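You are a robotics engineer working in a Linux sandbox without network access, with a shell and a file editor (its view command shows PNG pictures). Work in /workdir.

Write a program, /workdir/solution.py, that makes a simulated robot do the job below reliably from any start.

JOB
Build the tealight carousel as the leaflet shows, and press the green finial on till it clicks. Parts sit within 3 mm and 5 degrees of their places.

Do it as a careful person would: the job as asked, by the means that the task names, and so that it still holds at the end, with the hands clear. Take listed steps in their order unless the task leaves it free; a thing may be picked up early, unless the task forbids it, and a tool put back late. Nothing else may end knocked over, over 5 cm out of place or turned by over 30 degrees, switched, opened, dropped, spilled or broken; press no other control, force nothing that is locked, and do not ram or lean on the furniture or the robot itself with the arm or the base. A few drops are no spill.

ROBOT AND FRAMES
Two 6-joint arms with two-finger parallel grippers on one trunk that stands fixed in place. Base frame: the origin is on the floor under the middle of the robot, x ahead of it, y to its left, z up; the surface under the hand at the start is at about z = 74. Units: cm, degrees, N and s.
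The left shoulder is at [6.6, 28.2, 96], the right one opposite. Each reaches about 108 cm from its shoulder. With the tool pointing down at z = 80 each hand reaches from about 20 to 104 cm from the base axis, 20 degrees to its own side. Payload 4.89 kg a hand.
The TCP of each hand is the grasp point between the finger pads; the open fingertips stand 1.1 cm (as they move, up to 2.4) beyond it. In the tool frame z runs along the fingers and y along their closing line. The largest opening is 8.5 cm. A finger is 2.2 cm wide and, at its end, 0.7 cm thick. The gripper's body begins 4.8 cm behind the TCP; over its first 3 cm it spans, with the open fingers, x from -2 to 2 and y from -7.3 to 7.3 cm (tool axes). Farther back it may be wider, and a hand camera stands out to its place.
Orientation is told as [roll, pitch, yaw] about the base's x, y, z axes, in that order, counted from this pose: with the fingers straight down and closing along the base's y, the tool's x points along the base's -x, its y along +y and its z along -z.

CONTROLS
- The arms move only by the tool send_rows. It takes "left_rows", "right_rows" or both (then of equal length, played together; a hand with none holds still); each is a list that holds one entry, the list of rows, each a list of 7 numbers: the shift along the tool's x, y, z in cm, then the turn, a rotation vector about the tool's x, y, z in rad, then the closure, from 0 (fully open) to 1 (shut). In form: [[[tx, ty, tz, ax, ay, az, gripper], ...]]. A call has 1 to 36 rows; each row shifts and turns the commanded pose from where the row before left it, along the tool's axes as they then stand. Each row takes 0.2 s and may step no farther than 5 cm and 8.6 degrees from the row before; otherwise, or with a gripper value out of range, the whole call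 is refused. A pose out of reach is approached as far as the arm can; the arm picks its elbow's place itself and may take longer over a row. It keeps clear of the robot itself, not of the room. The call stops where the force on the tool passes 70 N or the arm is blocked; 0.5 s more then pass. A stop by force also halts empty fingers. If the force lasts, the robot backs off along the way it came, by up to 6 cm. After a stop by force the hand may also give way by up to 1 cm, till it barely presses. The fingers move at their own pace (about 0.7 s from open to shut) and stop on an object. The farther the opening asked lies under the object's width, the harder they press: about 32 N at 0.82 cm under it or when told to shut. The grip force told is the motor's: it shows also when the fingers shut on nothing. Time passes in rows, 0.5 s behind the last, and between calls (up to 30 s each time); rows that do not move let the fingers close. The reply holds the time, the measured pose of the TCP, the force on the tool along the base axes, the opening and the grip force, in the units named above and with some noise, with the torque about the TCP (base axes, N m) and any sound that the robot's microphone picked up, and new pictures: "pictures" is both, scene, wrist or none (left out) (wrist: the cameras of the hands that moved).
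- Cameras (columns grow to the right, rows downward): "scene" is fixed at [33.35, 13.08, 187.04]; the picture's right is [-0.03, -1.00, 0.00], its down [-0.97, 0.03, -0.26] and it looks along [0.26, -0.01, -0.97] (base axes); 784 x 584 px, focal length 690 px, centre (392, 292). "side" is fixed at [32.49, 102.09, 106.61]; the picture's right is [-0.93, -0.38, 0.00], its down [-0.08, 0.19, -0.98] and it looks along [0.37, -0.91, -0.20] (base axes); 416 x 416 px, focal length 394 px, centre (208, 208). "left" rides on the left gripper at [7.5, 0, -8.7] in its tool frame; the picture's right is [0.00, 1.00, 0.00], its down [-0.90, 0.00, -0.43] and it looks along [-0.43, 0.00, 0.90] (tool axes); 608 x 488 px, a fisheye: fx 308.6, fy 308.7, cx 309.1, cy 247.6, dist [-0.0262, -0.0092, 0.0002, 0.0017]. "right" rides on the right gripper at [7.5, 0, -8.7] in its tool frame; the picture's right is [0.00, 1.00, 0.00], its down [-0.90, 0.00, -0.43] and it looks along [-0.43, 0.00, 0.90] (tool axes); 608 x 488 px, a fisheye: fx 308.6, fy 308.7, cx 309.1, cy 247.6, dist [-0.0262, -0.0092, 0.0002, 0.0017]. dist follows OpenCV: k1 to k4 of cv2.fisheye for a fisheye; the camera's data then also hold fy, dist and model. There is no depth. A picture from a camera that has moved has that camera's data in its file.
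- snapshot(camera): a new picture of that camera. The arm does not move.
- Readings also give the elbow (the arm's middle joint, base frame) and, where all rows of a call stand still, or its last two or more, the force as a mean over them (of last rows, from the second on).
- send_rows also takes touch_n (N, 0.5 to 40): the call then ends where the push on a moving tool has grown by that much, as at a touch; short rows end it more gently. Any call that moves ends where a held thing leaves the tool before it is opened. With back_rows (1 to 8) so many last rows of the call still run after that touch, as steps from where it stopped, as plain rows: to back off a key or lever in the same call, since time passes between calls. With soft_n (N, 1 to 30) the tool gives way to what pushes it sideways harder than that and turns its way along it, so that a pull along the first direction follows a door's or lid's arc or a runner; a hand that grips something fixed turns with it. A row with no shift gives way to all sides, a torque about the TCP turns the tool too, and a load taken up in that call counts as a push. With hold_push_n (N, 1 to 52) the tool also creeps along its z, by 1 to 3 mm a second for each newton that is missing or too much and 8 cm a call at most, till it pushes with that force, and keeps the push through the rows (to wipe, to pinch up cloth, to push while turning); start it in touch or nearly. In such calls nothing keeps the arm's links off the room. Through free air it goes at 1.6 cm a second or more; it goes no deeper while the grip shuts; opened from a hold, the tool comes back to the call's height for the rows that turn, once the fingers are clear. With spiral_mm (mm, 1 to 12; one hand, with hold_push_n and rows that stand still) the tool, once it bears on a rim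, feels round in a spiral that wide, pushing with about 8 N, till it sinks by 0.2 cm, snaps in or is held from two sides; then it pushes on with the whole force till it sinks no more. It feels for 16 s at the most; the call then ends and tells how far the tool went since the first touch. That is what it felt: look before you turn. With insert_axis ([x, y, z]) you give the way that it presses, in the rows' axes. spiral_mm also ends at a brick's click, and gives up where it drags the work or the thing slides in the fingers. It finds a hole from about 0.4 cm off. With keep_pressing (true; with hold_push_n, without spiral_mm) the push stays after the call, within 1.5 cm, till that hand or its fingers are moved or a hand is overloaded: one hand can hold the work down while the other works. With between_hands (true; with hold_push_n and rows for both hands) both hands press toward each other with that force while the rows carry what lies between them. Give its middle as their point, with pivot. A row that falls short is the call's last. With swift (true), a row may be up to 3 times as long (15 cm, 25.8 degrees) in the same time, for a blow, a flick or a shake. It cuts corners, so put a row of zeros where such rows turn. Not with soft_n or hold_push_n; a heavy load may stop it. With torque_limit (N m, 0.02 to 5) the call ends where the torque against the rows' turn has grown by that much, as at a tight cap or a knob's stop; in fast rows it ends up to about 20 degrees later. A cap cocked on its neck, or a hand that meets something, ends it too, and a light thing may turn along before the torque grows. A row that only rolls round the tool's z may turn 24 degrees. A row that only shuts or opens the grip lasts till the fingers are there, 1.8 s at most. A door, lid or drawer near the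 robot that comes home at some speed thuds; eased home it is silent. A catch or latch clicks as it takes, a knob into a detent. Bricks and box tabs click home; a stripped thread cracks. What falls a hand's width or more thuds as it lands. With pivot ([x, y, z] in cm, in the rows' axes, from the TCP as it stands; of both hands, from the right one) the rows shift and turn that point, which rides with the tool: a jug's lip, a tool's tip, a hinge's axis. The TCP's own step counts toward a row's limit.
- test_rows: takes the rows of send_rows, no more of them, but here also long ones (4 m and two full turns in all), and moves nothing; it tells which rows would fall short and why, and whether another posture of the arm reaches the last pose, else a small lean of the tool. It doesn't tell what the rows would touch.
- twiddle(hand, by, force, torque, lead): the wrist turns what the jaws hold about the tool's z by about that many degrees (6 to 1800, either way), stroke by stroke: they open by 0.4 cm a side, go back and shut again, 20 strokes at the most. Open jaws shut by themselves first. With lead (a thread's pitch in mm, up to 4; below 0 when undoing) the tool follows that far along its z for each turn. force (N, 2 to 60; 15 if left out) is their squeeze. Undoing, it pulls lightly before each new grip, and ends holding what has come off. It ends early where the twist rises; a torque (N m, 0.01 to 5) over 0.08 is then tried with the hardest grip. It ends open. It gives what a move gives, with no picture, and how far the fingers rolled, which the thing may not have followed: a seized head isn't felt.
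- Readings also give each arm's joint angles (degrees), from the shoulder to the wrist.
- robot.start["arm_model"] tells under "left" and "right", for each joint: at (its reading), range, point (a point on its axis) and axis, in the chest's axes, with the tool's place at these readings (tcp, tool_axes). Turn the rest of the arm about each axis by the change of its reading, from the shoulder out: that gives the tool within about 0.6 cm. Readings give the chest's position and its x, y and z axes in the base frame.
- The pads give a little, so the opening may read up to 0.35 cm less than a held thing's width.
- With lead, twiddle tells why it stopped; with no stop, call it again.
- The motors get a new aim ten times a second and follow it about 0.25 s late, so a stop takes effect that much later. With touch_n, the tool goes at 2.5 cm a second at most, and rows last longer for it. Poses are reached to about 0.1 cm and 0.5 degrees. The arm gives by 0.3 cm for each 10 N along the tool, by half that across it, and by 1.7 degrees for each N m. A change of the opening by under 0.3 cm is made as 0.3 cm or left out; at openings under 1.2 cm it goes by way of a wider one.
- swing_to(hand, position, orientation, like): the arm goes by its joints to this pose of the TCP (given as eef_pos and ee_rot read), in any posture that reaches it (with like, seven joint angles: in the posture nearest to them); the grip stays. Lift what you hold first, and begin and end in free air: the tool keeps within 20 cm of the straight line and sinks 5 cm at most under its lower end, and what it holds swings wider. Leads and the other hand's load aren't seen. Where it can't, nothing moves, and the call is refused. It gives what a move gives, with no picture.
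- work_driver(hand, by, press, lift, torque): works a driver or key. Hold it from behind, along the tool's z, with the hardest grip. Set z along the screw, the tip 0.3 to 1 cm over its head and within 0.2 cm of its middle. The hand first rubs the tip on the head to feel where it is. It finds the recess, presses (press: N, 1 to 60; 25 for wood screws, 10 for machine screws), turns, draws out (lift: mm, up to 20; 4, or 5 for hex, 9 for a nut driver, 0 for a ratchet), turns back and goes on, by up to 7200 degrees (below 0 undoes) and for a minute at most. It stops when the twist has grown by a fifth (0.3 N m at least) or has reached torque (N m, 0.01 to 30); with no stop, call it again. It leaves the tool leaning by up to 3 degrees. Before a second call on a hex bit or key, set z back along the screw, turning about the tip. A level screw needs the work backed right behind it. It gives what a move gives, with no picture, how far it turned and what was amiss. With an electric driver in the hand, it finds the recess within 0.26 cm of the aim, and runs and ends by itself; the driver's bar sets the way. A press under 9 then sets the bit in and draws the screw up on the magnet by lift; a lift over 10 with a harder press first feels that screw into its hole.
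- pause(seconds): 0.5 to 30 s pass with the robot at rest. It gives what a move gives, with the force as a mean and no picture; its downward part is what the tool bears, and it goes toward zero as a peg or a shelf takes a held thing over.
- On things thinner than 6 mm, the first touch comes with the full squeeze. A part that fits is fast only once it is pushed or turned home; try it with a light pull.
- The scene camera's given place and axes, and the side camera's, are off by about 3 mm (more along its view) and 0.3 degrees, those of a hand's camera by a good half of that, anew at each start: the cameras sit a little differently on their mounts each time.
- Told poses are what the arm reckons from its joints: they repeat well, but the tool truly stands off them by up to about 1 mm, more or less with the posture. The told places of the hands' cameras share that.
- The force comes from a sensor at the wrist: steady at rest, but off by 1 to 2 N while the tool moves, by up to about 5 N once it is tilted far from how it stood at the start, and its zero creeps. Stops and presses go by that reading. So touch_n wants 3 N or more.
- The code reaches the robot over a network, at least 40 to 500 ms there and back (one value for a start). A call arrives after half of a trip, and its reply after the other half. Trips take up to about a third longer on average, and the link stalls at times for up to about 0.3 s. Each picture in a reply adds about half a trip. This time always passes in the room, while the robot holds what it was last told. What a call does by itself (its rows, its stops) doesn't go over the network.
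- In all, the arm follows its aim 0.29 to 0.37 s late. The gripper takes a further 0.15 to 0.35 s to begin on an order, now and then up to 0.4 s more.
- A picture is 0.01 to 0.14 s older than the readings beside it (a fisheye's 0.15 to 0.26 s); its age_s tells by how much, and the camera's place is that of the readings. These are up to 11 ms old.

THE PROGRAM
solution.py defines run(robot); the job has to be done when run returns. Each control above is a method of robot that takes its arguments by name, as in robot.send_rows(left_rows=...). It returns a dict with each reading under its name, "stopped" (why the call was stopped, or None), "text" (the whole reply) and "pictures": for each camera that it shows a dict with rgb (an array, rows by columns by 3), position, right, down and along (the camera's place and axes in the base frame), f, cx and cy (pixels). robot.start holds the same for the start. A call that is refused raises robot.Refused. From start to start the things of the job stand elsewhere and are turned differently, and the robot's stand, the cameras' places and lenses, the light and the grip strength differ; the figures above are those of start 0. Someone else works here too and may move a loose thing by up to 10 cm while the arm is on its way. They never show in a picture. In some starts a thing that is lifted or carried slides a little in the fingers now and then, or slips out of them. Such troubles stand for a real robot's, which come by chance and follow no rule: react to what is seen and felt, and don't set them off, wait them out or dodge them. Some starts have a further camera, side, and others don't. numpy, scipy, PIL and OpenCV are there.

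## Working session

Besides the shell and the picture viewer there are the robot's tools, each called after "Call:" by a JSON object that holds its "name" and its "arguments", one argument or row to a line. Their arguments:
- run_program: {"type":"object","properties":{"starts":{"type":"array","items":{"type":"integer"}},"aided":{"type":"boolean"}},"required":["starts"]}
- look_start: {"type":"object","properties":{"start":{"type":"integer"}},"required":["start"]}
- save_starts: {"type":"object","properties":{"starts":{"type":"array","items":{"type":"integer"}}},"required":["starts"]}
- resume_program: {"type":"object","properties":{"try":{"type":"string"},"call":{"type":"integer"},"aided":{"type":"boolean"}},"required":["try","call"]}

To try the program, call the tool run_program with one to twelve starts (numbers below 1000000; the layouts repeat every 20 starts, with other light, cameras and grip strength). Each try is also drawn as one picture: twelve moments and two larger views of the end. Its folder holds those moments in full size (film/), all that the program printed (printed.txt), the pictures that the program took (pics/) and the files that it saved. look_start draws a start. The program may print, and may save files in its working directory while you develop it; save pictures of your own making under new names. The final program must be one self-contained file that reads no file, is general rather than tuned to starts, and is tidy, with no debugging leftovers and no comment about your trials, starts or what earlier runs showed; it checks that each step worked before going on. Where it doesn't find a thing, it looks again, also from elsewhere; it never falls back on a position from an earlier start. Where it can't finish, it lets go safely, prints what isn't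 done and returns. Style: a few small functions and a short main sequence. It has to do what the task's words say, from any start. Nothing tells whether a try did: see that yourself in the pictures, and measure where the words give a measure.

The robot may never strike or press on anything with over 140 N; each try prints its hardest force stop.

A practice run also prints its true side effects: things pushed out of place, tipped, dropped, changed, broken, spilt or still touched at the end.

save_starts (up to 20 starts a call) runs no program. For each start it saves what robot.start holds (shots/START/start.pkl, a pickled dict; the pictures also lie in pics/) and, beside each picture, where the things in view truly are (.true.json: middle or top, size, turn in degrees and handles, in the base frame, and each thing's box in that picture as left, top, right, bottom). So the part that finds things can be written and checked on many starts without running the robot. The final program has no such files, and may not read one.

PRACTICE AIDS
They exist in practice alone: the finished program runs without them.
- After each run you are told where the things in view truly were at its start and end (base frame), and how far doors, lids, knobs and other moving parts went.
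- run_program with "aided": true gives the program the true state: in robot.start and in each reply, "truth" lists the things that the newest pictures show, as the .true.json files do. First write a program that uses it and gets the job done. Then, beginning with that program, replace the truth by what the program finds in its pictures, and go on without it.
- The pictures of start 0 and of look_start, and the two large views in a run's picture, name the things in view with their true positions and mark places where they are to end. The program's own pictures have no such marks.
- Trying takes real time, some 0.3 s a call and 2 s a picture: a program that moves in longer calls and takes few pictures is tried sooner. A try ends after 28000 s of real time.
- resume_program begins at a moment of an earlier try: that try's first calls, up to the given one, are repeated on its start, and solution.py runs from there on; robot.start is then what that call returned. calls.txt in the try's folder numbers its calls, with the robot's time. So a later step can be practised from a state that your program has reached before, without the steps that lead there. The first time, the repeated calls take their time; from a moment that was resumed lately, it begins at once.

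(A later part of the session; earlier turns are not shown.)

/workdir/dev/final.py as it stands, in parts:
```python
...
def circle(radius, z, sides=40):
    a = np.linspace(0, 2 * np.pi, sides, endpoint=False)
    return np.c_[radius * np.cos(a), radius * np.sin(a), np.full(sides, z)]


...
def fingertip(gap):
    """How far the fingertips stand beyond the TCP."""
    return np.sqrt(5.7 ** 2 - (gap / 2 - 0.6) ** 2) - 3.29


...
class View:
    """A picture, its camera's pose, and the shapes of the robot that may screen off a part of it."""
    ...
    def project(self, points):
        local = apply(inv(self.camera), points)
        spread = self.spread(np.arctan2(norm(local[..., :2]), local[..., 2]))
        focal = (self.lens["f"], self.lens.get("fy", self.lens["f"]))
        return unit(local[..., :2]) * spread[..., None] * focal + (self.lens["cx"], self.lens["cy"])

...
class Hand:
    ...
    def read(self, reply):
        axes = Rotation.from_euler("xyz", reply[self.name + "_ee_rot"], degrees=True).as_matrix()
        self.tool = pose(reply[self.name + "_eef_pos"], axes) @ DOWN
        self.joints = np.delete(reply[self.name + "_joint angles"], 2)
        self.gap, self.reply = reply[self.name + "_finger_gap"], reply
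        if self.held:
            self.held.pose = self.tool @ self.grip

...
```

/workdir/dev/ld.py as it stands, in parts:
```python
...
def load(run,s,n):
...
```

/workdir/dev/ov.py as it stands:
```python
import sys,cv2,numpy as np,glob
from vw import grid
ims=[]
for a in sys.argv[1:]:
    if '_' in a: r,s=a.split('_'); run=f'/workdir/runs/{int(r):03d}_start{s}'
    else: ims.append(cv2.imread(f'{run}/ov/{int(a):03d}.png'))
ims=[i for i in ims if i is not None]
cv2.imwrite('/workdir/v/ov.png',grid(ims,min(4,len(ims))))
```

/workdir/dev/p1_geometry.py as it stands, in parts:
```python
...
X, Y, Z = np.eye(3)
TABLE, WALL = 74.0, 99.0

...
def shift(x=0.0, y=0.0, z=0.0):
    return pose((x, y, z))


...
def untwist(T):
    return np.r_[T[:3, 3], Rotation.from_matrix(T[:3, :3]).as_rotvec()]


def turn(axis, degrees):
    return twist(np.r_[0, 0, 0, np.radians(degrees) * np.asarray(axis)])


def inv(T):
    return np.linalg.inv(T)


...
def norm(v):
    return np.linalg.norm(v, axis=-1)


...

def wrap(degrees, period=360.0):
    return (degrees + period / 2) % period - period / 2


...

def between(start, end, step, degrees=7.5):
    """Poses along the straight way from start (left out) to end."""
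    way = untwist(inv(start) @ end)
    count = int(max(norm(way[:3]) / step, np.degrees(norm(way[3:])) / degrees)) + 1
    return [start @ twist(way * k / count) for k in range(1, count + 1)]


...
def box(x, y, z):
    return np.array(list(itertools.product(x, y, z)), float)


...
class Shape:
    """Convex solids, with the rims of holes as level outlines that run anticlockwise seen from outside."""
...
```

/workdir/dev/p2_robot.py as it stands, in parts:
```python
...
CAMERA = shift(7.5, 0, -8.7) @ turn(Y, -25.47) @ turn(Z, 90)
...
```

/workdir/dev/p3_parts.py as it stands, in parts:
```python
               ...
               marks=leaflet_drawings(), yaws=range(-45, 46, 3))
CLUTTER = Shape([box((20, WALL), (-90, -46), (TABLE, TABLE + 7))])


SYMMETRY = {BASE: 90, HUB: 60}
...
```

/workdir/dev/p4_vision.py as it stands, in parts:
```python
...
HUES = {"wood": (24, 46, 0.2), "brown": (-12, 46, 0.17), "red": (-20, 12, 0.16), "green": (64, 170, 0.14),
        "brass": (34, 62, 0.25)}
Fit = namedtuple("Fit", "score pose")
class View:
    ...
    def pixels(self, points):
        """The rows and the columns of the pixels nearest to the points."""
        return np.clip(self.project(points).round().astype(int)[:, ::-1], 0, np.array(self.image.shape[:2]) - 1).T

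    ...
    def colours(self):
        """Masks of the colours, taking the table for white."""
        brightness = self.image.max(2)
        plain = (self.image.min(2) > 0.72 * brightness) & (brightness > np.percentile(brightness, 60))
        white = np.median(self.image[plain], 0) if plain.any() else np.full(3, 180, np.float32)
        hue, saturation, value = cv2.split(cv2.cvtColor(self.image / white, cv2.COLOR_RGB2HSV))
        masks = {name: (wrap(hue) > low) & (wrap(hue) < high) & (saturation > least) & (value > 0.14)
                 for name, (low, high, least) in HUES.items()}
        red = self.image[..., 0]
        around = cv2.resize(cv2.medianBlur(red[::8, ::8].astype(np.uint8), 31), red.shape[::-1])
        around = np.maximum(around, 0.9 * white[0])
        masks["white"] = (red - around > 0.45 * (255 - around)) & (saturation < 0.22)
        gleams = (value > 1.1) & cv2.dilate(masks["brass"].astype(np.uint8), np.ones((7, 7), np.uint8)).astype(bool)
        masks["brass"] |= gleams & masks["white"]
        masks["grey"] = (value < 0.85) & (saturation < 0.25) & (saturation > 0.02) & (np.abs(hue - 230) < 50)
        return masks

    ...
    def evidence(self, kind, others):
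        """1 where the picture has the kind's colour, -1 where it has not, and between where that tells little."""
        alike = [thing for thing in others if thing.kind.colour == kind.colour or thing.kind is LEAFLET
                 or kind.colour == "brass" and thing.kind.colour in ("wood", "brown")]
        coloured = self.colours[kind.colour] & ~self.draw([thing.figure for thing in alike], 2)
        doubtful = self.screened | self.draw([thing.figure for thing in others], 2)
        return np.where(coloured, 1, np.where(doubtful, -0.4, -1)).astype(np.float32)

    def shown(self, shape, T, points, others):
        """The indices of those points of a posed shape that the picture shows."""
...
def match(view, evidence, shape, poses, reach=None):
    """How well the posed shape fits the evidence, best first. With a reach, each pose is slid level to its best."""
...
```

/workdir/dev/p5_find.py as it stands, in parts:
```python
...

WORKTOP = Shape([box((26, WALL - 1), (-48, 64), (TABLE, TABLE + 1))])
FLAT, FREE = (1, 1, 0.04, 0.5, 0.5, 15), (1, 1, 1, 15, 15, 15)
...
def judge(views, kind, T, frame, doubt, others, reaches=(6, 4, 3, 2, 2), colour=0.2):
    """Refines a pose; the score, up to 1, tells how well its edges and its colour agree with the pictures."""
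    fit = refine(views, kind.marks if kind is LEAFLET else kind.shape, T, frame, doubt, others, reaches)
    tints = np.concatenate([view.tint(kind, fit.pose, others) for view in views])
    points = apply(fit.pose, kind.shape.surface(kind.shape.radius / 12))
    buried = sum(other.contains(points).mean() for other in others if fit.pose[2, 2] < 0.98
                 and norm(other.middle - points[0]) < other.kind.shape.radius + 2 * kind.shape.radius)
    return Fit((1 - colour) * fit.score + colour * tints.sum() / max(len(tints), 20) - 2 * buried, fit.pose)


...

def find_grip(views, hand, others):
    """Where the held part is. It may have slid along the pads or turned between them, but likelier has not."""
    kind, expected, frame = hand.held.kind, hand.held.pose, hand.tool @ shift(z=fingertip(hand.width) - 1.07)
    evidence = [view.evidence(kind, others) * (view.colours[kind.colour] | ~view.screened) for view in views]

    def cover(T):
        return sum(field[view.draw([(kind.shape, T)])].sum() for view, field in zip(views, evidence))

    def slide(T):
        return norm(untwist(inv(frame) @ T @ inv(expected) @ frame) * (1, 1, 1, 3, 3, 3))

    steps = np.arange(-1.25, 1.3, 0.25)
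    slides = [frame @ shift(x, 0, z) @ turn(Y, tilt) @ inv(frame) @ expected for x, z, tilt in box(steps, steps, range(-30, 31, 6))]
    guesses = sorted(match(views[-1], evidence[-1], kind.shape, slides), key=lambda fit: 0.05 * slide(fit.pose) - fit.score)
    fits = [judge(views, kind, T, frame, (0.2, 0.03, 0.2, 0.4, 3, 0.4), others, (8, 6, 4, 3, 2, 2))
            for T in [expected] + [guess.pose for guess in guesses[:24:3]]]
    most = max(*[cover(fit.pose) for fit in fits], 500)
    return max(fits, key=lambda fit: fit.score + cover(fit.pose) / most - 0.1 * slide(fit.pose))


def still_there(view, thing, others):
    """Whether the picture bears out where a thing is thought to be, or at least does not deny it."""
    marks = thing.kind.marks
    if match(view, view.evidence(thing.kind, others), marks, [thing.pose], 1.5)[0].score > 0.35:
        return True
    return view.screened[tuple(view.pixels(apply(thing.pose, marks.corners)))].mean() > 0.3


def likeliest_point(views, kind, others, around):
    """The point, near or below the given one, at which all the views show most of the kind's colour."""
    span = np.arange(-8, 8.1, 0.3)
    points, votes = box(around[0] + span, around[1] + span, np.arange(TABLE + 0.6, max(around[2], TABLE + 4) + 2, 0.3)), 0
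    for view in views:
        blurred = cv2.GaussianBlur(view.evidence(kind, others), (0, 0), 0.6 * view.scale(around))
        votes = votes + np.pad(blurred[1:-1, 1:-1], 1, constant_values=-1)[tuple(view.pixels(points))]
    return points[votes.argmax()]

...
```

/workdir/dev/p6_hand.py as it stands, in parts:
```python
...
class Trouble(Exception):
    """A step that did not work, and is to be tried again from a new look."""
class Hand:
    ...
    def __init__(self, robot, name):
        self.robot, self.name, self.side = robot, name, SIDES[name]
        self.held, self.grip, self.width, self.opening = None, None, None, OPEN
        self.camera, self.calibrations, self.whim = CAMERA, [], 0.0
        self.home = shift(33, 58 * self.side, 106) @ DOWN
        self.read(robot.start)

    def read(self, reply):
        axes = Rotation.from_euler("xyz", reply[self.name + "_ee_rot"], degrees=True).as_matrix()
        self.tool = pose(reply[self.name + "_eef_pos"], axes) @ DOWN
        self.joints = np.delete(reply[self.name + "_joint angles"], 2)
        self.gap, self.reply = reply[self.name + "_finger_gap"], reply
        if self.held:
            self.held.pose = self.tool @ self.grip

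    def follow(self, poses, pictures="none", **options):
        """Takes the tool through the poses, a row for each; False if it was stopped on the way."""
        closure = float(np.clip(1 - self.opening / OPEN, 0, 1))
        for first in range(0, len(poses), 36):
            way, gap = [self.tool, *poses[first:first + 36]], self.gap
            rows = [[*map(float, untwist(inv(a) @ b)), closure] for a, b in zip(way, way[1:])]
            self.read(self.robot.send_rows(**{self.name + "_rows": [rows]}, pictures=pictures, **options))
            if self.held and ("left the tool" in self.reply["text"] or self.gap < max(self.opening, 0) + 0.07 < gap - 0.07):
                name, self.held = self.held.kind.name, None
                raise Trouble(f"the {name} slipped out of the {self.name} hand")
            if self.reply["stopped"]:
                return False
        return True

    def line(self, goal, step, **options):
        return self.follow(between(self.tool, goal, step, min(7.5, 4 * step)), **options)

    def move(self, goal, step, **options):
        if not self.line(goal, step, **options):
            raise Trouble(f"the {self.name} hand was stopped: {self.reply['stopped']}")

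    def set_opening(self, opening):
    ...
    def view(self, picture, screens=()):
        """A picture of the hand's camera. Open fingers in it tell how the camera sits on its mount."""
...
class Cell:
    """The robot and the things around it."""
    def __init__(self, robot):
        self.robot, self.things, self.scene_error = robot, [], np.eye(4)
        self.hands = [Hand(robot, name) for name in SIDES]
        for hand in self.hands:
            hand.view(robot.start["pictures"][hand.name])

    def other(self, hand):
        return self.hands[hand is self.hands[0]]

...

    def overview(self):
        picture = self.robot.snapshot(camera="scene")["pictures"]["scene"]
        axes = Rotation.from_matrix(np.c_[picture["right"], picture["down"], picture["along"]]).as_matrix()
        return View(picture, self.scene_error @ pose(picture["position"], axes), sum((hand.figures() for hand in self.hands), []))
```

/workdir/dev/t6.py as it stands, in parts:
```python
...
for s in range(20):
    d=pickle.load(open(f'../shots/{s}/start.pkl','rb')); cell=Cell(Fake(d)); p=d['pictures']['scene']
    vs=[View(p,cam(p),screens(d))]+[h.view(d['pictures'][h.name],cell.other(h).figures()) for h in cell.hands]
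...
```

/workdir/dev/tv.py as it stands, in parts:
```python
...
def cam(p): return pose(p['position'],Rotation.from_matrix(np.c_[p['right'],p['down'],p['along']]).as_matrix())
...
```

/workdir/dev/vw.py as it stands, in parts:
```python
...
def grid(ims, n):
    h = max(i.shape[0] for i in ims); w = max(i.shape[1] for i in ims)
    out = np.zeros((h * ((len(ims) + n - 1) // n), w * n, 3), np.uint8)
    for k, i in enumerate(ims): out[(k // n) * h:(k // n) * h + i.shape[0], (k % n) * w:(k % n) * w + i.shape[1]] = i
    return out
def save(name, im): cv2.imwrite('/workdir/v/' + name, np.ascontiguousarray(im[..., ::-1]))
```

View /workdir/start0/pics/000_scene.png

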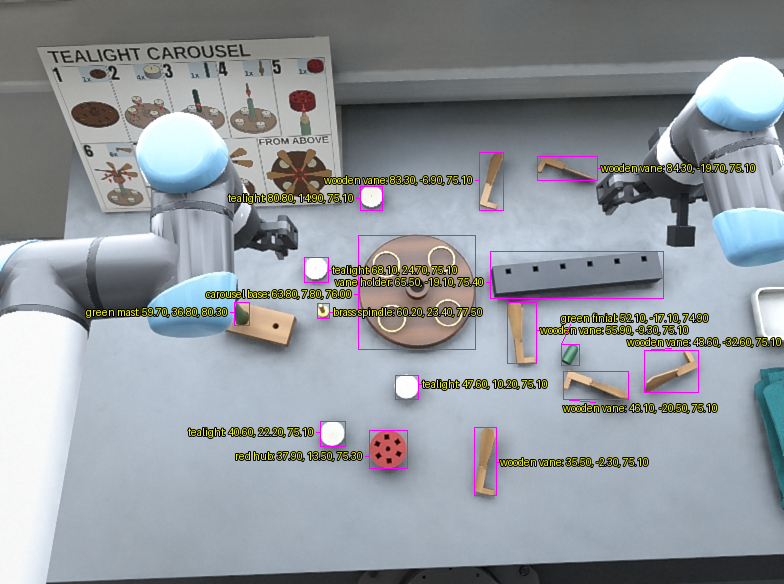

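```bash
cd /workdir; ls runs/009_start0 | head -20; cat runs/009_start0/printed.txt | cut -c1-220; for s in 0 1 4; do grep -n "finial" runs/009_start$s/log.txt | cut -c1-160; grep -A1 -E "^[0-9]+ (in|press) " runs/009_start$s/log.txt | tail -4 | cut -c1-200; grep -E "heard|^stopped|went|pushe" runs/009_start$s/log.txt | cut -c1-250; done; tail -12 runs/009_start0/calls.txt | cut -c1-200
```

```text
calls.txt
film
film.png
log.txt
ov
pics
printed.txt
solution.py
the tealight is not where it was
the vane slipped out of the right hand
the right hand was stopped: stopped in row 2 (right hand): the force on the tool passed its limit at 75 N (the readings are from after the stop); the commanded pose is now the measured one
the vane sits badly in the fingers
237:237 install finial 0 t=892.7
238:238 locate finial 0.96 (50.77 -16.06 74.97) yaw 150.0 tilt 89.9
240:240 measure finial 0.99 (50.74 -16.14 74.93) yaw 172.0 tilt 90.0 d [-0.03 -0.07 -0.04]
243:243 held finial 0.97 d -0.03 0.00 -0.02 | -0.0 1.6 0.2
244:244 held finial 0.88 d -0.00 -0.01 0.00 | 0.0 -0.9 0.2
246:246 held finial 0.87 d 0.10 -0.00 -0.04 | -0.3 -0.3 0.0
249:249 held finial 0.90 d 0.03 0.00 -0.04 | 0.1 -0.3 -0.0
277:254 measure finial 0.87 (63.77 7.86 91.75) yaw -68.7 tilt 1.0 d [ 0.07 -0.01  0.29]
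--
252 in left t=974.6 gap 1.8 f 25.1 F [0.1, 0.4, 1.1] STOP row 5 (left hand): touch a  0.01 0.04 0.28 | 0.2 -0.2 -0.2
253 press left t=978.5 gap 1.8 f 25.6 F [-1.3, -0.4, 45.8]  0.20 0.22 -0.25 | 0.8 -0.7 -0.2 clock: 978.5
left_eef_pos: [63.99, 7.63, 94.92]
heard: snap
197:197 install finial 0 t=764.8
198:198 locate finial 0.96 (83.77 -36.32 74.91) yaw -119.2 tilt 89.8
200:200 measure finial 0.99 (83.73 -36.30 74.96) yaw -118.6 tilt 89.8 d [-0.04  0.02  0.05]
203:203 held finial 0.97 d 0.06 -0.00 -0.10 | 0.0 2.4 -0.1
204:204 held finial 0.88 d -0.07 -0.02 0.14 | -0.0 -2.6 -0.1
206:206 held finial 0.98 d -0.06 -0.00 0.05 | -0.1 1.9 0.0
209:209 held finial 0.96 d 0.19 -0.00 -0.22 | 0.1 -1.3 -0.0
236:214 measure finial 0.91 (84.07 -1.87 91.58) yaw 143.3 tilt 1.5 d [ 0.07 -0.06  0.21]
--
212 in left t=832.2 gap 1.76 f 19.8 F [0.4, -0.4, 0.7] STOP row 6 (left hand): touch a  -0.02 -0.02 0.29 | -0.1 0.2 -0.0
213 press left t=836.1 gap 1.76 f 19.2 F [-2.9, -0.2, 44.8]  -0.65 -0.22 -0.13 | -0.4 1.3 -0.1 clock: 836.1
left_eef_pos: [84.3, -1.95, 94.94]
heard: snap
208:208 install finial 0 t=700.2
209:209 locate finial 0.94 (75.12 -21.09 74.89) yaw 20.9 tilt 90.0
211:211 measure finial 0.00 (75.12 -21.09 74.89) yaw 20.9 tilt 90.0 d [ 0. -0. -0.]
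212:212 TROUBLE left t=705.2 gap 1.48 f 0.0 F [-0.5, 0.4, 0.4] at [ 33.  58. 106.] right t=714.5 gap 3.2 f 0.0 F [-0.4, 0.3, 0.0] at [ 75. -21.  81.] the finial
213:213 install finial 0 t=714.5
214:214 locate finial 0.06 (74.41 -16.50 74.89) yaw 50.2 tilt 90.0
215:215 tumbled finial 0.96 (75.37 -13.41 74.78) yaw -68.7 tilt 89.8
217:217 measure finial 0.91 (75.36 -13.49 74.81) yaw -37.6 tilt 89.9 d [-0.02 -0.09  0.03]
220:220 held finial 0.69 d -0.00 -0.00 -0.10 | -0.0 0.6 -0.4
221:221 held finial 0.76 d -0.02 -0.01 0.04 | -0.0 -0.5 -0.2
223:223 held finial 0.86 d -0.01 0.00 0.08 | -0.2 1.0 -0.0
226:226 held finial 0.86 d -0.04 -0.00 0.04 | -0.2 0.6 0.0
253:231 measure finial 0.86 (66.05 15.68 91.44) yaw 118.3 tilt 0.9 d [ 0.02 -0.02  0.15]
--
229 in left t=781.6 gap 1.8 f 26.0 F [0.0, 0.0, 1.7] STOP row 4 (left hand): touch a  -0.02 -0.03 0.23 | 0.0 0.3 0.0
230 press left t=785.2 gap 1.76 f 25.9 F [-2.1, 0.6, 44.4]  -0.23 -0.31 -0.36 | -0.8 0.4 0.0 clock: 785.2
left_eef_pos: [66.29, 15.66, 94.85]
heard: snap
417 959.5 s send_rows
418 961.5 s send_rows
419 962.7 s send_rows
420 967.7 s send_rows
421 969.8 s send_rows
422 972.9 s send_rows
423 974.6 s send_rows
424 978.5 s send_rows
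425 981.3 s send_rows
426 983.3 s send_rows
427 984.5 s send_rows
428 990.2 s send_rows
```

```bash
cd /workdir/dev; cat vw.py; OMP_NUM_THREADS=1 python t6.py | cut -c1-24 | tr '\n' ' '; cat > t7.py <<'EOF'
from p5_find import *
from tv import cam
import pickle,vw
ims=[]
for s in range(20):
    d=pickle.load(open(f'../shots/{s}/start.pkl','rb')); p=d['pictures']['scene']; v=View(p,cam(p),[])
    im=p['rgb'].copy()
    for y,c in ((-46,(255,0,0)),(-50,(0,255,0))):
        for q in v.project(box(range(24,105,2),[y],[74])): cv2.circle(im,tuple(int(x) for x in q),1,c,-1)
    im=im[:,600:].copy(); cv2.putText(im,str(s),(3,20),0,.7,(255,255,0),2); ims.append(im)
cv2.imwrite('../v/t7.png',cv2.resize(vw.grid(ims,10),None,fx=.85,fy=.85,interpolation=cv2.INTER_AREA)[...,::-1])
EOF
python t7.py
```

```text
import numpy as np, cv2, pickle
def proj(pic, P):
    P = np.asarray(P, float); d = P - np.array(pic['position'], float)
    x, y, z = d @ np.array(pic['right']), d @ np.array(pic['down']), d @ np.array(pic['along'])
    if 'dist' not in pic:
        return np.stack([pic['cx'] + pic['f'] * x / z, pic['cy'] + pic['f'] * y / z], -1)
    r = np.hypot(x, y) + 1e-12; t = np.arctan2(r, z); k = pic['dist']; t2 = t * t
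    s = t * (1 + t2 * (k[0] + t2 * (k[1] + t2 * (k[2] + t2 * k[3])))) / r
    return np.stack([pic['cx'] + pic['f'] * s * x, pic['cy'] + pic['fy'] * s * y], -1)
def plane(pic, o, u, v, w, h):
    """picture of a plane: origin o at centre, u,v = per pixel steps"""
    X, Y = np.meshgrid(np.arange(w) - w / 2, np.arange(h) - h / 2)
    P = np.array(o) + X[..., None] * np.array(u) + Y[..., None] * np.array(v)
    q = proj(pic, P).astype(np.float32)
    return cv2.remap(pic['rgb'], q[..., 0], q[..., 1], cv2.INTER_CUBIC)
def crop(pic, P, half=60, k=4):
    q = proj(pic, P); im = cv2.getRectSubPix(pic['rgb'], (2*half+1, 2*half+1), (float(round(q[0])), float(round(q[1]))))
    return cv2.resize(im, None, fx=k, fy=k, interpolation=cv2.INTER_CUBIC)
def grid(ims, n):
    h = max(i.shape[0] for i in ims); w = max(i.shape[1] for i in ims)
    out = np.zeros((h * ((len(ims) + n - 1) // n), w * n, 3), np.uint8)
    for k, i in enumerate(ims): out[(k // n) * h:(k // n) * h + i.shape[0], (k % n) * w:(k % n) * w + i.shape[1]] = i
    return out
def save(name, im): cv2.imwrite('/workdir/v/' + name, np.ascontiguousarray(im[..., ::-1]))
0 ['99.8 46/35', '99.5 2 1 ['104.5 39/17', '95.2  2 ['100.0 34/23', '99.8  3 ['104.8 26/12', '105.0 4 ['104.5 37/15', '104.8 5 ['104.5 45/35', '100.2 6 ['103.8 39/15', '100.0 7 ['104.2 30/13', '105.0 8 ['104.5 44/36', '98.2  9 ['109.8 36/14', '95.0  10 ['105.0 44/34', '99.5 11 ['100.0 36/15', '99.8 12 ['99.5 66/18', '99.8  13 ['99.8 40/16', '99.8  14 ['105.2 43/34', '99.5 15 ['99.5 45/25', '100.2 16 ['109.5 45/37', '97.2 17 ['101.2 43/24', '99.8 18 ['103.8 35/15', '96.5 19 ['99.2 39/18', '95.5  
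```

View /workdir/v/t7.png

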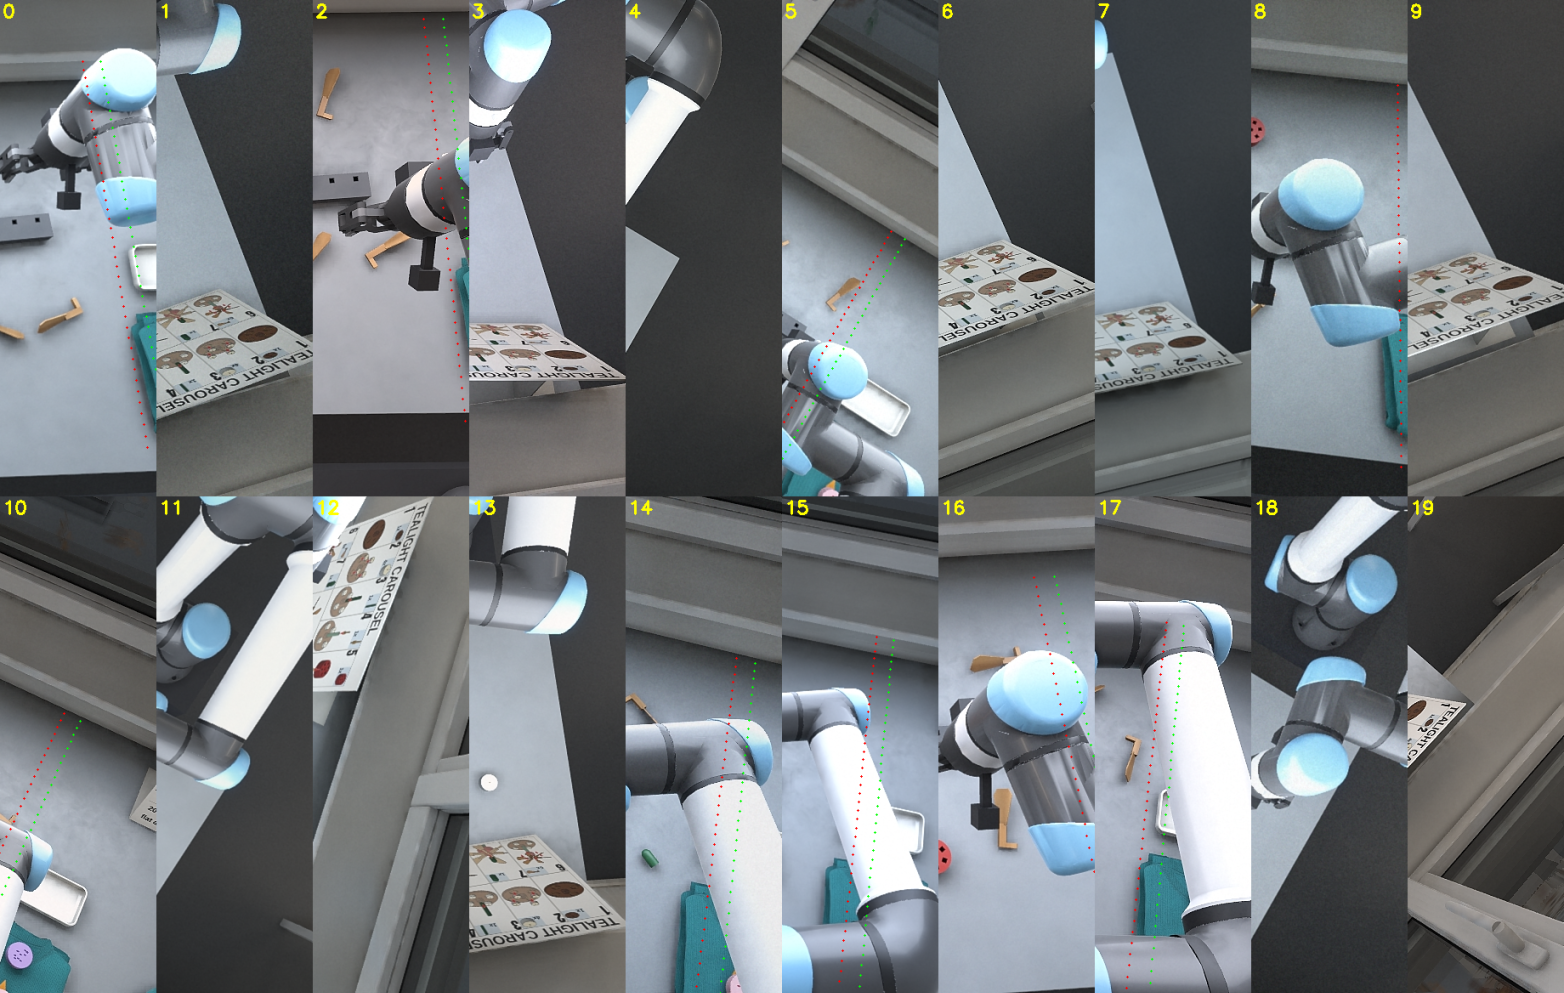

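```bash
cd /workdir; python - <<'EOF'
import re,glob,collections
D=collections.defaultdict(list)
for f in sorted(glob.glob('runs/009_start*/log.txt')):
    kind=None; L=open(f).read().split('\n')
    for i,l in enumerate(L):
        w=l.split()
        if len(w)>2 and w[1]=='install': kind=w[2]
        if len(w)>2 and w[1]=='in':
            z=l.split('|')[0].split()[-1]; s=next((x for x in L[i+1:i+3] if ' seated ' in x),None)
            D[kind].append(z+('/'+s.split()[4] if s else '!')+('' if 'STOP' in l else 'n'))
for k,v in D.items(): print(k,' '.join(v).replace('0.','.'))
EOF
```

```text
tealight -.03/.09 -.13/.01 -.08/.10 -.06/.11 -.30/.09n -.14/.10 -.11/.09 -.10/.04 -.12/.01 .06/-.07 -.16/-.04 .08/-.04 .38! .33! .32! -.02/.08 -.02/.10 -.03/.10 .05/.15 -.08/.13 -.06/.12 -.05/.08 .00/.00 -.06/.10 -.10/-.13 .06/.14 .06/.07
mast .02/-.01 -.00/-.01 -.00/.00 -.07/-.13 1.50! -.11/-.08 1.91! -.01/-.16
spindle .18/.09 .17/.02 .07/.00 .21/.12 .14/.02 .27/.05
hub -.03/-.04 .01/-.04 -.02/-.01 -.01/-.02 .05/.03 .09/.08
vane 2.53! -.07/-.04 -.05/-.04 -.10/-.09 -.12/.09 .57/.12 -.00/-.05 -.15/-.12 .07/-.03 -.04/.00 -.00/.00 -.21/-.23 -.21/-.13 -.09/-.06 -.11/-.09 .00/.01 -.14/.03 .12/-.11 .77! -.04/-.03 .17/-.02 1.82! 1.84! 1.80! 1.81! -.12/-.12 .21/.09 -.08/-.05 -.07/-.07 .23/.14 -.04/-.01 .01/.02 .03/-.10 -.01/.00 .01/.02 -.05/-.12 .04/-.05 .70! .17/-.00 .06/.00 -.05/.00 -.07/.02
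finial .28! .29! .42! .23!
```

```bash
cd /workdir; grep -n -E " in .*( 0\.3[238] \|| 1\.8[0-4] \|| 1\.50 \|| 1\.91 \|| 0\.7[07] \|)" runs/009_start*/log.txt | cut -c1-170; 
```

```text
runs/009_start2/log.txt:209:209 in left t=774.2 gap 0.81 f 34.0 F [0.5, -0.4, -0.7] STOP row 7 (left hand): touch a  0.02 -0.03 0.77 | -0.0 -0.0 -0.1
runs/009_start3/log.txt:13:13 in left t=52.9 gap 3.72 f 11.1 F [0.1, -0.3, 0.7] STOP row 9 (left hand): touch a  -0.01 -0.06 0.38 | 0.3 -0.0 0.1
runs/009_start3/log.txt:18:18 in left t=67.7 gap 3.72 f 11.6 F [0.0, -2.0, 1.0] STOP row 11 (left hand): touch   -0.00 -0.06 0.33 | 0.0 -0.1 0.1
runs/009_start3/log.txt:23:23 in left t=82.6 gap 3.72 f 10.8 F [0.2, -0.2, 0.6] STOP row 10 (left hand): touch   -0.01 -0.07 0.32 | 0.4 0.2 0.1
runs/009_start3/log.txt:139:139 in left t=501.6 gap 0.81 f 40.1 F [0.4, 0.2, 1.6] STOP row 11 (left hand): touch   0.02 -0.01 1.82 | 0.2 -0.0 0.3
runs/009_start3/log.txt:146:146 in left t=516.4 gap 0.81 f 39.9 F [0.4, -0.1, 1.8] STOP row 11 (left hand): touch   -0.06 0.06 1.84 | 0.1 0.1 -0.3
runs/009_start3/log.txt:153:153 in left t=531.2 gap 0.81 f 39.3 F [0.7, 0.3, 1.8] STOP row 11 (left hand): touch   0.03 -0.01 1.80 | -0.1 -0.2 -0.2
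runs/009_start3/log.txt:160:160 in left t=546.2 gap 0.81 f 40.2 F [0.1, 0.2, 1.7] STOP row 11 (left hand): touch   -0.01 -0.05 1.81 | -0.2 -0.2 0.1
runs/009_start4/log.txt:61:61 in left t=179.0 gap 2.2 f 30.0 F [-0.1, -0.7, 0.4] STOP row 4 (left hand): touch a  0.00 0.05 1.50 | 0.2 -0.0 -0.1
runs/009_start5/log.txt:69:69 in left t=211.5 gap 2.15 f 32.7 F [1.6, -0.4, 0.7] STOP row 11 (left hand): touch   -0.00 0.01 1.91 | 0.1 -0.0 -0.1
runs/009_start5/log.txt:144:144 in right t=469.4 gap 0.81 f 32.8 F [-1.2, -0.3, 0.7] STOP row 6 (right hand): touch   0.04 -0.02 0.70 | 0.1 -0.2 0.3
```

```bash
cd /workdir; sed -n '3,30p;133,150p' runs/009_start3/log.txt | cut -c1-150; echo; sed -n '55,62p' runs/009_start4/log.txt | cut -c1-150; cd dev; python ov.py 9_3 11 12 16 17 136 137 138 144
```

```text
3 locate base 0.85 (71.48 12.95 74.00) yaw 82.4 tilt 0.5
4 install tealight 0 t=20.8
5 locate tealight 0.88 (58.10 37.28 74.10) yaw 4.0 tilt 0.8
6 pick 0.7 left w 3.8 final True tilt 1 in-part 0 at [58. 37. 74.]
7 measure tealight 0.88 (58.10 37.28 74.11) yaw 2.5 tilt 1.1 d [0.   0.   0.01]
8 taken left t=35.6 gap 3.72 f 11.3 F [0.2, 0.6, 0.8] err -0.03 0.00 -0.08 | 0.2 -0.3 -0.0
9 held tealight 0.84 d -0.05 -0.00 0.24 | -0.2 -0.8 -0.0
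10 measure base 0.70 (71.51 12.95 73.98) yaw 82.5 tilt 0.5 d [ 0.03  0.   -0.02]
11 held tealight 0.91 d -0.01 -0.01 0.01 | 0.2 0.1 0.0
12 measure base 0.74 (71.50 12.97 74.00) yaw 82.8 tilt 0.4 d [-0.01  0.02  0.01]
13 in left t=52.9 gap 3.72 f 11.1 F [0.1, -0.3, 0.7] STOP row 9 (left hand): touch a  -0.01 -0.06 0.38 | 0.3 -0.0 0.1
14 held tealight 0.83 d 0.01 0.00 -0.02 | -0.2 -0.0 -0.0
15 measure base 0.70 (71.48 12.95 73.99) yaw 82.6 tilt 0.4 d [-0.01 -0.02 -0.  ]
16 held tealight 0.89 d -0.01 -0.00 0.01 | 0.1 0.1 0.0
17 measure base 0.74 (71.51 12.94 74.01) yaw 82.8 tilt 0.4 d [ 0.02 -0.02  0.02]
18 in left t=67.7 gap 3.72 f 11.6 F [0.0, -2.0, 1.0] STOP row 11 (left hand): touch   -0.00 -0.06 0.33 | 0.0 -0.1 0.1
19 held tealight 0.83 d -0.00 0.00 0.00 | -0.3 -0.1 -0.0
20 measure base 0.70 (71.47 12.95 74.00) yaw 82.5 tilt 0.4 d [-0.04  0.02 -0.01]
21 held tealight 0.91 d -0.00 -0.00 0.00 | 0.3 0.1 0.0
22 measure base 0.75 (71.49 12.95 74.00) yaw 82.8 tilt 0.4 d [0.02 0.   0.  ]
23 in left t=82.6 gap 3.72 f 10.8 F [0.2, -0.2, 0.6] STOP row 10 (left hand): touch   -0.01 -0.07 0.32 | 0.4 0.2 0.1
24 held tealight 0.83 d 0.02 0.00 -0.03 | -0.5 -0.2 -0.0
25 measure base 0.87 (71.49 12.93 73.99) yaw 84.6 tilt 0.4 d [ 0.   -0.03 -0.01]
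26 held tealight 0.84 d -0.00 -0.00 0.00 | -0.3 0.2 -0.0
27 measure base 0.81 (71.49 12.94 74.01) yaw 84.6 tilt 0.4 d [0.   0.02 0.02]
28 in left t=98.6 gap 3.72 f 10.7 F [0.4, 0.3, 1.4] STOP row 3 (left hand): touch a  0.01 -0.01 -0.02 | -0.0 -0.1 0.3
29 measure tealight 0.91 (67.24 18.02 75.84) yaw -20.7 tilt 2.5 d [-0.05  0.01  0.08]
30 seated -0.03 -0.03 0.08 | -1.2 -1.7 -0.3
133 held vane 0.88 d -0.16 -0.01 0.37 | -0.1 3.7 0.1
134 measure base 0.84 (71.52 12.90 73.95) yaw 84.7 tilt 0.7 d [ 0.06 -0.06 -0.02]
135 measure hub 0.95 (71.51 12.95 88.65) yaw 83.9 tilt 0.2 d [-0.03  0.02 -0.02]
136 held vane 0.87 d -0.03 0.00 0.07 | -0.1 -0.3 -0.1
137 measure base 0.88 (71.50 12.96 73.95) yaw 84.7 tilt 0.7 d [-0.02  0.06 -0.  ]
138 measure hub 0.94 (71.52 12.97 88.66) yaw 83.9 tilt 0.2 d [ 0.02 -0.04  0.01]
139 in left t=501.6 gap 0.81 f 40.1 F [0.4, 0.2, 1.6] STOP row 11 (left hand): touch   0.02 -0.01 1.82 | 0.2 -0.0 0.3
140 held vane 0.87 d -0.00 -0.01 -0.00 | -0.0 0.1 0.1
141 measure base 0.86 (71.52 12.92 73.94) yaw 84.6 tilt 0.7 d [ 0.02 -0.04 -0.  ]
142 measure hub 0.97 (71.49 12.97 88.65) yaw 83.9 tilt 0.2 d [-0.05  0.03 -0.  ]
143 held vane 0.87 d 0.01 0.01 -0.01 | 0.1 -0.0 -0.1
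144 measure base 0.87 (71.51 12.94 73.94) yaw 84.7 tilt 0.7 d [-0.01  0.02 -0.  ]
145 measure hub 0.96 (71.50 12.97 88.64) yaw 83.9 tilt 0.2 d [ 0.02 -0.02 -0.01]
146 in left t=516.4 gap 0.81 f 39.9 F [0.4, -0.1, 1.8] STOP row 11 (left hand): touch   -0.06 0.06 1.84 | 0.1 0.1 -0.3
147 held vane 0.89 d -0.02 -0.01 0.03 | -0.0 0.0 0.2
148 measure base 0.87 (71.50 12.91 73.93) yaw 84.6 tilt 0.7 d [-0.01 -0.03 -0.01]
149 measure hub 0.97 (71.48 12.98 88.63) yaw 84.0 tilt 0.2 d [-0.02  0.04  0.  ]
150 held vane 0.87 d 0.01 -0.00 -0.01 | 0.0 0.1 0.1

55 measure mast 0.75 (74.05 37.96 74.06) yaw 3.5 tilt 0.4 d [-0.06  0.02  0.05]
56 taken left t=163.1 gap 2.2 f 29.2 F [-0.8, 0.3, 0.0] err 0.06 0.03 -0.10 | -0.2 -0.0 -0.1
57 held mast 0.69 d -0.16 -0.05 0.10 | 0.1 0.9 0.0
58 measure base 0.91 (66.09 15.78 74.05) yaw 13.0 tilt 0.1 d [0.01 0.05 0.01]
59 held mast 0.80 d -0.12 0.01 0.16 | -0.1 0.5 0.0
60 measure base 0.92 (66.11 15.78 74.04) yaw 13.0 tilt 0.1 d [ 0.02 -0.01 -0.01]
61 in left t=179.0 gap 2.2 f 30.0 F [-0.1, -0.7, 0.4] STOP row 4 (left hand): touch a  0.00 0.05 1.50 | 0.2 -0.0 -0.1
62 held mast 0.74 d 0.39 0.06 -0.63 | 0.8 -1.0 -0.2
```

View /workdir/v/ov.png

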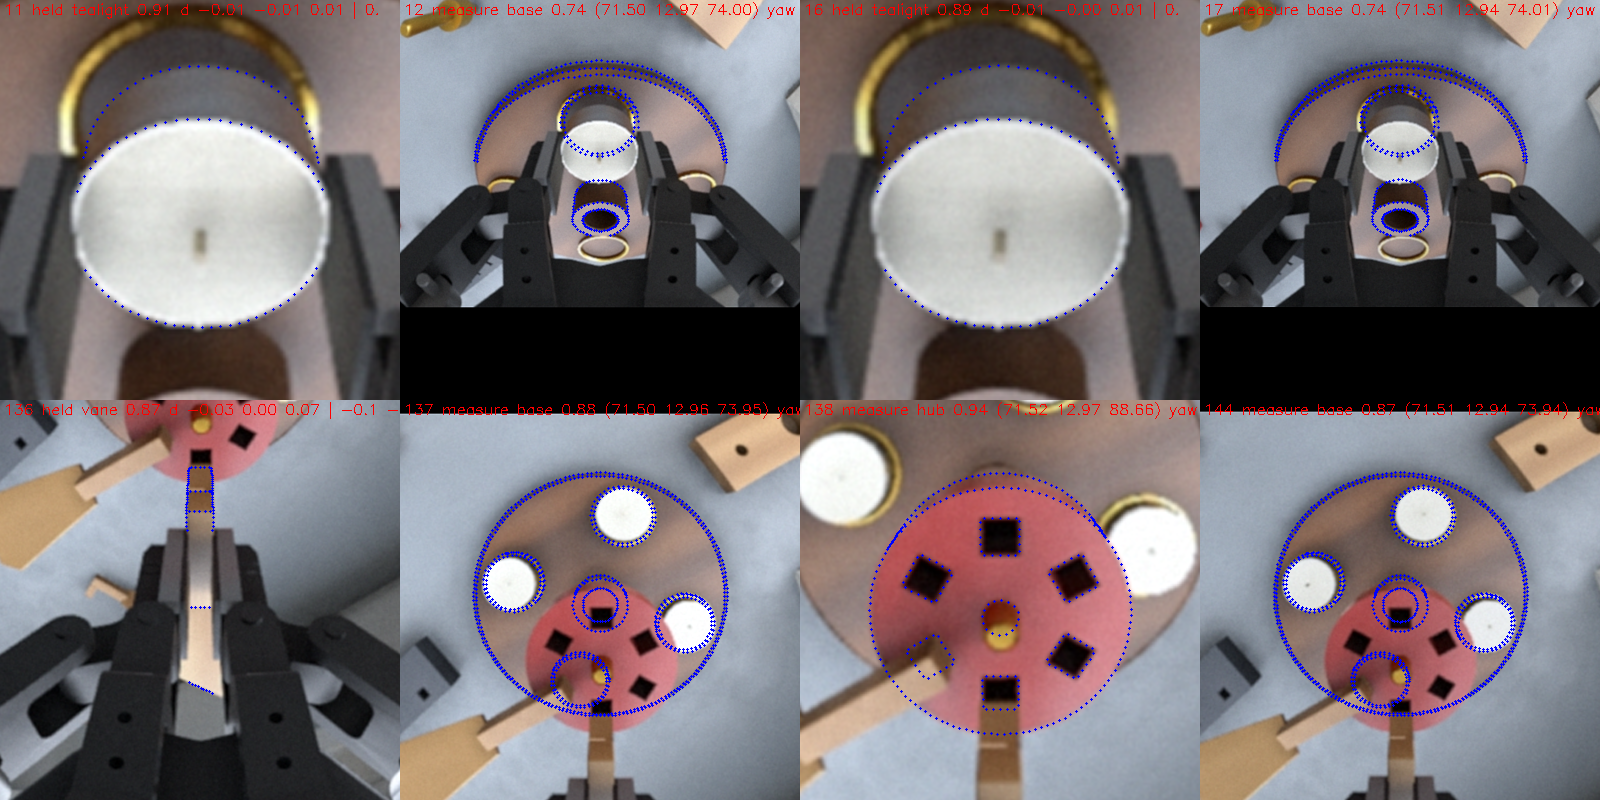

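```bash
cd /workdir/dev; python - <<'EOF'
import re
def sub(f,a,b,n=1):
    t=open(f).read(); assert t.count(a)>=1,(f,a); open(f,'w').write(t.replace(a,b) if n==0 else t.replace(a,b,n))
sub('p1_geometry.py','TABLE, WALL = 74.0, 99.0','TABLE = 74.0')
sub('p1_geometry.py','''def wrap(degrees''','''def near(A, B, distance, degrees):
    way = untwist(inv(A) @ B)
    return norm(way[:3]) < distance and np.degrees(norm(way[3:])) < degrees


def wrap(degrees''')
sub('p3_parts.py','''CLUTTER = Shape([box((20, WALL), (-90, -46), (TABLE, TABLE + 7))])

''','''
# The wall with its sill, from the wall's foot; the robot's trunk; the table's right end, where other work lies.
WALL = Shape([box((0, 1), (-90, 90), (TABLE, 135)), box((-5.6, 0), (-90, 90), (90.8, 92.8))])
KEEP_OFF = Shape([box((10, 19), (-55, 55), (TABLE, 83)), box((20, 76), (-80, -48), (TABLE, 81)),
                  box((76, 100), (-80, -58), (TABLE, 96))])
''')
sub('p4_vision.py','''        "brass": (34, 62, 0.25)}''','''        "brass": (34, 62, 0.25), "teal": (160, 198, 0.4)}''')
sub('p4_vision.py','(wrap(hue) > low) & (wrap(hue) < high)','((hue - low) % 360 < high - low)')
sub('p5_find.py','box((26, WALL - 1), (-48, 64)','box((26, 103), (-54, 64)')
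t=open('p5_find.py').read()
a=t.index('def find_grip'); b=t.index('def still_there')
t=t[:a]+'''def find_grip(views, hand, others):
    """Where the held part is. It may have slid along the pads or turned between them, but likelier has not."""
    kind, expected, frame = hand.held.kind, hand.held.pose, hand.tool @ shift(z=fingertip(hand.width) - 1.07)

    def merit(fit):
        return fit.score - 0.06 * norm(untwist(inv(frame) @ fit.pose @ inv(expected) @ frame) * (1, 1, 1, 3, 3, 3))

    steps = np.arange(-1.25, 1.3, 0.25)
    slides = [frame @ shift(x, 0, z) @ turn(Y, tilt) @ inv(frame) @ expected for x, z, tilt in box(steps, steps, range(-36, 37, 6))]
    guesses = sorted(match(views[-1], views[-1].evidence(kind, others), kind.shape, slides), key=merit, reverse=True)
    return max((judge(views, kind, T, frame, (0.2, 0.04, 0.2, 0.4, 3, 0.4), others, (8, 6, 4, 3, 2, 2))
                for T in [expected] + [guess.pose for guess in guesses[:18:3]]), key=merit)


def find_wall(view):
    """How far ahead the wall stands, by the edges of its foot and of its sill."""
    places, merit = np.arange(95, 112, 0.25), 0
    for x, z in ((0, TABLE), (-5.7, 90.8), (-5.4, 92.8)):
        edge, contrasts = box([x], range(-40, 10, 2), [z]), []
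        for place in places:
            seen = edge[view.shown(WALL, shift(place), edge, ())] + place * X
            before, behind = (view.image[tuple(view.pixels(seen + step * (X + Z)))].sum(1) for step in (-0.25, 0.25))
            contrasts.append(abs(np.median(before - behind)) if len(seen) > 5 else 0)
        merit = merit + np.sqrt(np.convolve(contrasts, np.hanning(7), "same"))
    return places[merit.argmax()]


def find_cloth(view):
    """Points over the teal cloth, as high as the things that lie on it."""
    spots = box(range(22, 90), range(-60, -20), [TABLE + 1.5])
    teal = cv2.erode((view.colours["teal"] & ~view.screened).astype(np.uint8), np.ones((7, 7), np.uint8))
    spots = spots[np.pad(teal[1:-1, 1:-1], 1)[tuple(view.pixels(spots))] > 0]
    return np.vstack([spots + height * Z for height in (0, 1.5, 3, 4.5)])


'''+t[b:]
open('p5_find.py','w').write(t)

sub('p6_hand.py','''        self.camera, self.calibrations, self.whim = CAMERA, [], 0.0
''','''        self.camera, self.calibrations, self.whim, self.sounds = CAMERA, [], 0.0, ""
''')
sub('p6_hand.py','''        if self.held:
            self.held.pose = self.tool @ self.grip
''','''        self.sounds += reply.get("text", "").partition("heard:")[2].partition("\\n")[0]
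        if self.held:
            self.held.pose = self.tool @ self.grip
''')
sub('p6_hand.py','False if it was stopped on the way.','False if it was stopped or fell short.')
sub('p6_hand.py','''                return False
        return True

    def line''','''                return False
        return near(self.tool, poses[-1], 0.8, 3)

    def line''')
sub('p6_hand.py','''    def move(self, goal, step, **options):
        if not self.line(goal, step, **options):
            raise Trouble(f"the {self.name} hand was stopped: {self.reply['stopped']}")
''','''    def go(self, poses):
        if not self.follow(poses):
            raise Trouble(f"the {self.name} hand did not get there: {self.reply['stopped'] or 'it fell short'}")

    def move(self, goal, step):
        self.go(between(self.tool, goal, step))
''')
sub('p6_hand.py','''    def line(self, goal, step, **options):
        return self.follow(between(self.tool, goal, step, min(7.5, 4 * step)), **options)
''','''    def feel(self, goal, step):
        """Moves toward the goal, unless it touches something first."""
        return self.follow(between(self.tool, goal, step), touch_n=4)
''')
sub('p1_geometry.py','''def between(start, end, step, degrees=7.5):
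    """Poses along the straight way from start (left out) to end."""
    way = untwist(inv(start) @ end)
    count = int(max(norm(way[:3]) / step, np.degrees(norm(way[3:])) / degrees)) + 1''','''def between(start, end, step):
    """Poses along the straight way from start (left out) to end."""
    way = untwist(inv(start) @ end)
    count = int(max(norm(way[:3]), np.degrees(norm(way[3:])) / 4) / step) + 1''')
sub('p6_hand.py','''        for hand in self.hands:
            hand.view(robot.start["pictures"][hand.name])
''','''        for hand in self.hands:
            hand.view(robot.start["pictures"][hand.name])
        first = self.overview(robot.start)
        self.wall, self.cloth = find_wall(first), find_cloth(first)
''')
sub('p6_hand.py','''    def overview(self):
        picture = self.robot.snapshot(camera="scene")["pictures"]["scene"]
''','''    def overview(self, reply=None):
        picture = (reply or self.robot.snapshot(camera="scene"))["pictures"]["scene"]
''')
EOF
cat > t8.py <<'EOF'
from p6_hand import *
import pickle,vw
class Fake:
    def __init__(s,d): s.start=d
ims=[]
for s in range(20):
    d=pickle.load(open(f'../shots/{s}/start.pkl','rb')); c=Cell(Fake(d)); v=c.overview(d)
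    cl=c.cloth; print(s,c.wall,len(cl)//4,(cl.min(0)[:2],cl.max(0)[:2]) if len(cl) else '',end=' | ')
    if s in (6,17,18,19):
        im=d['pictures']['scene']['rgb'].copy()
        for x,z in ((0,74),(-5.7,90.8),(-5.4,92.8)):
            for q in v.project(box([x+c.wall],range(-40,10,4),[z])): cv2.circle(im,tuple(int(x) for x in q),1,(255,0,0),-1)
        for q in v.project(cl[:len(cl)//4]): cv2.circle(im,tuple(int(x) for x in q),1,(255,255,0),-1)
        ims.append(im)
vw.save('t8.png',vw.grid(ims,2))
EOF
OMP_NUM_THREADS=1 python t8.py | sed 's/array//g'
```

```text
0 99.75 35 (([ 32., -50.]), ([ 47., -47.])) | 1 104.5 120 (([ 30., -60.]), ([ 52., -53.])) | 2 100.0 0  | 3 104.75 125 (([ 32., -59.]), ([ 53., -43.])) | 4 104.5 148 (([ 31., -60.]), ([ 51., -43.])) | 5 104.5 27 (([ 32., -60.]), ([ 39., -53.])) | 6 103.75 12 (([ 32., -45.]), ([ 37., -44.])) | 7 104.25 68 (([ 46., -60.]), ([ 52., -47.])) | 8 104.5 65 (([ 31., -46.]), ([ 49., -43.])) | 9 109.75 127 (([ 37., -55.]), ([ 58., -47.])) | 10 105.0 7 (([ 42., -60.]), ([ 52., -59.])) | 11 100.0 196 (([ 27., -58.]), ([ 48., -38.])) | 12 99.5 50 (([ 26., -54.]), ([ 34., -48.])) | 13 99.75 3 (([ 26., -56.]), ([ 27., -55.])) | 14 105.25 92 (([ 35., -49.]), ([ 53., -42.])) | 15 99.5 36 (([ 37., -46.]), ([ 46., -41.])) | 16 109.5 0  | 17 101.25 74 (([ 35., -53.]), ([ 48., -47.])) | 18 103.75 133 (([ 36., -60.]), ([ 52., -48.])) | 19 99.25 0  | 
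```

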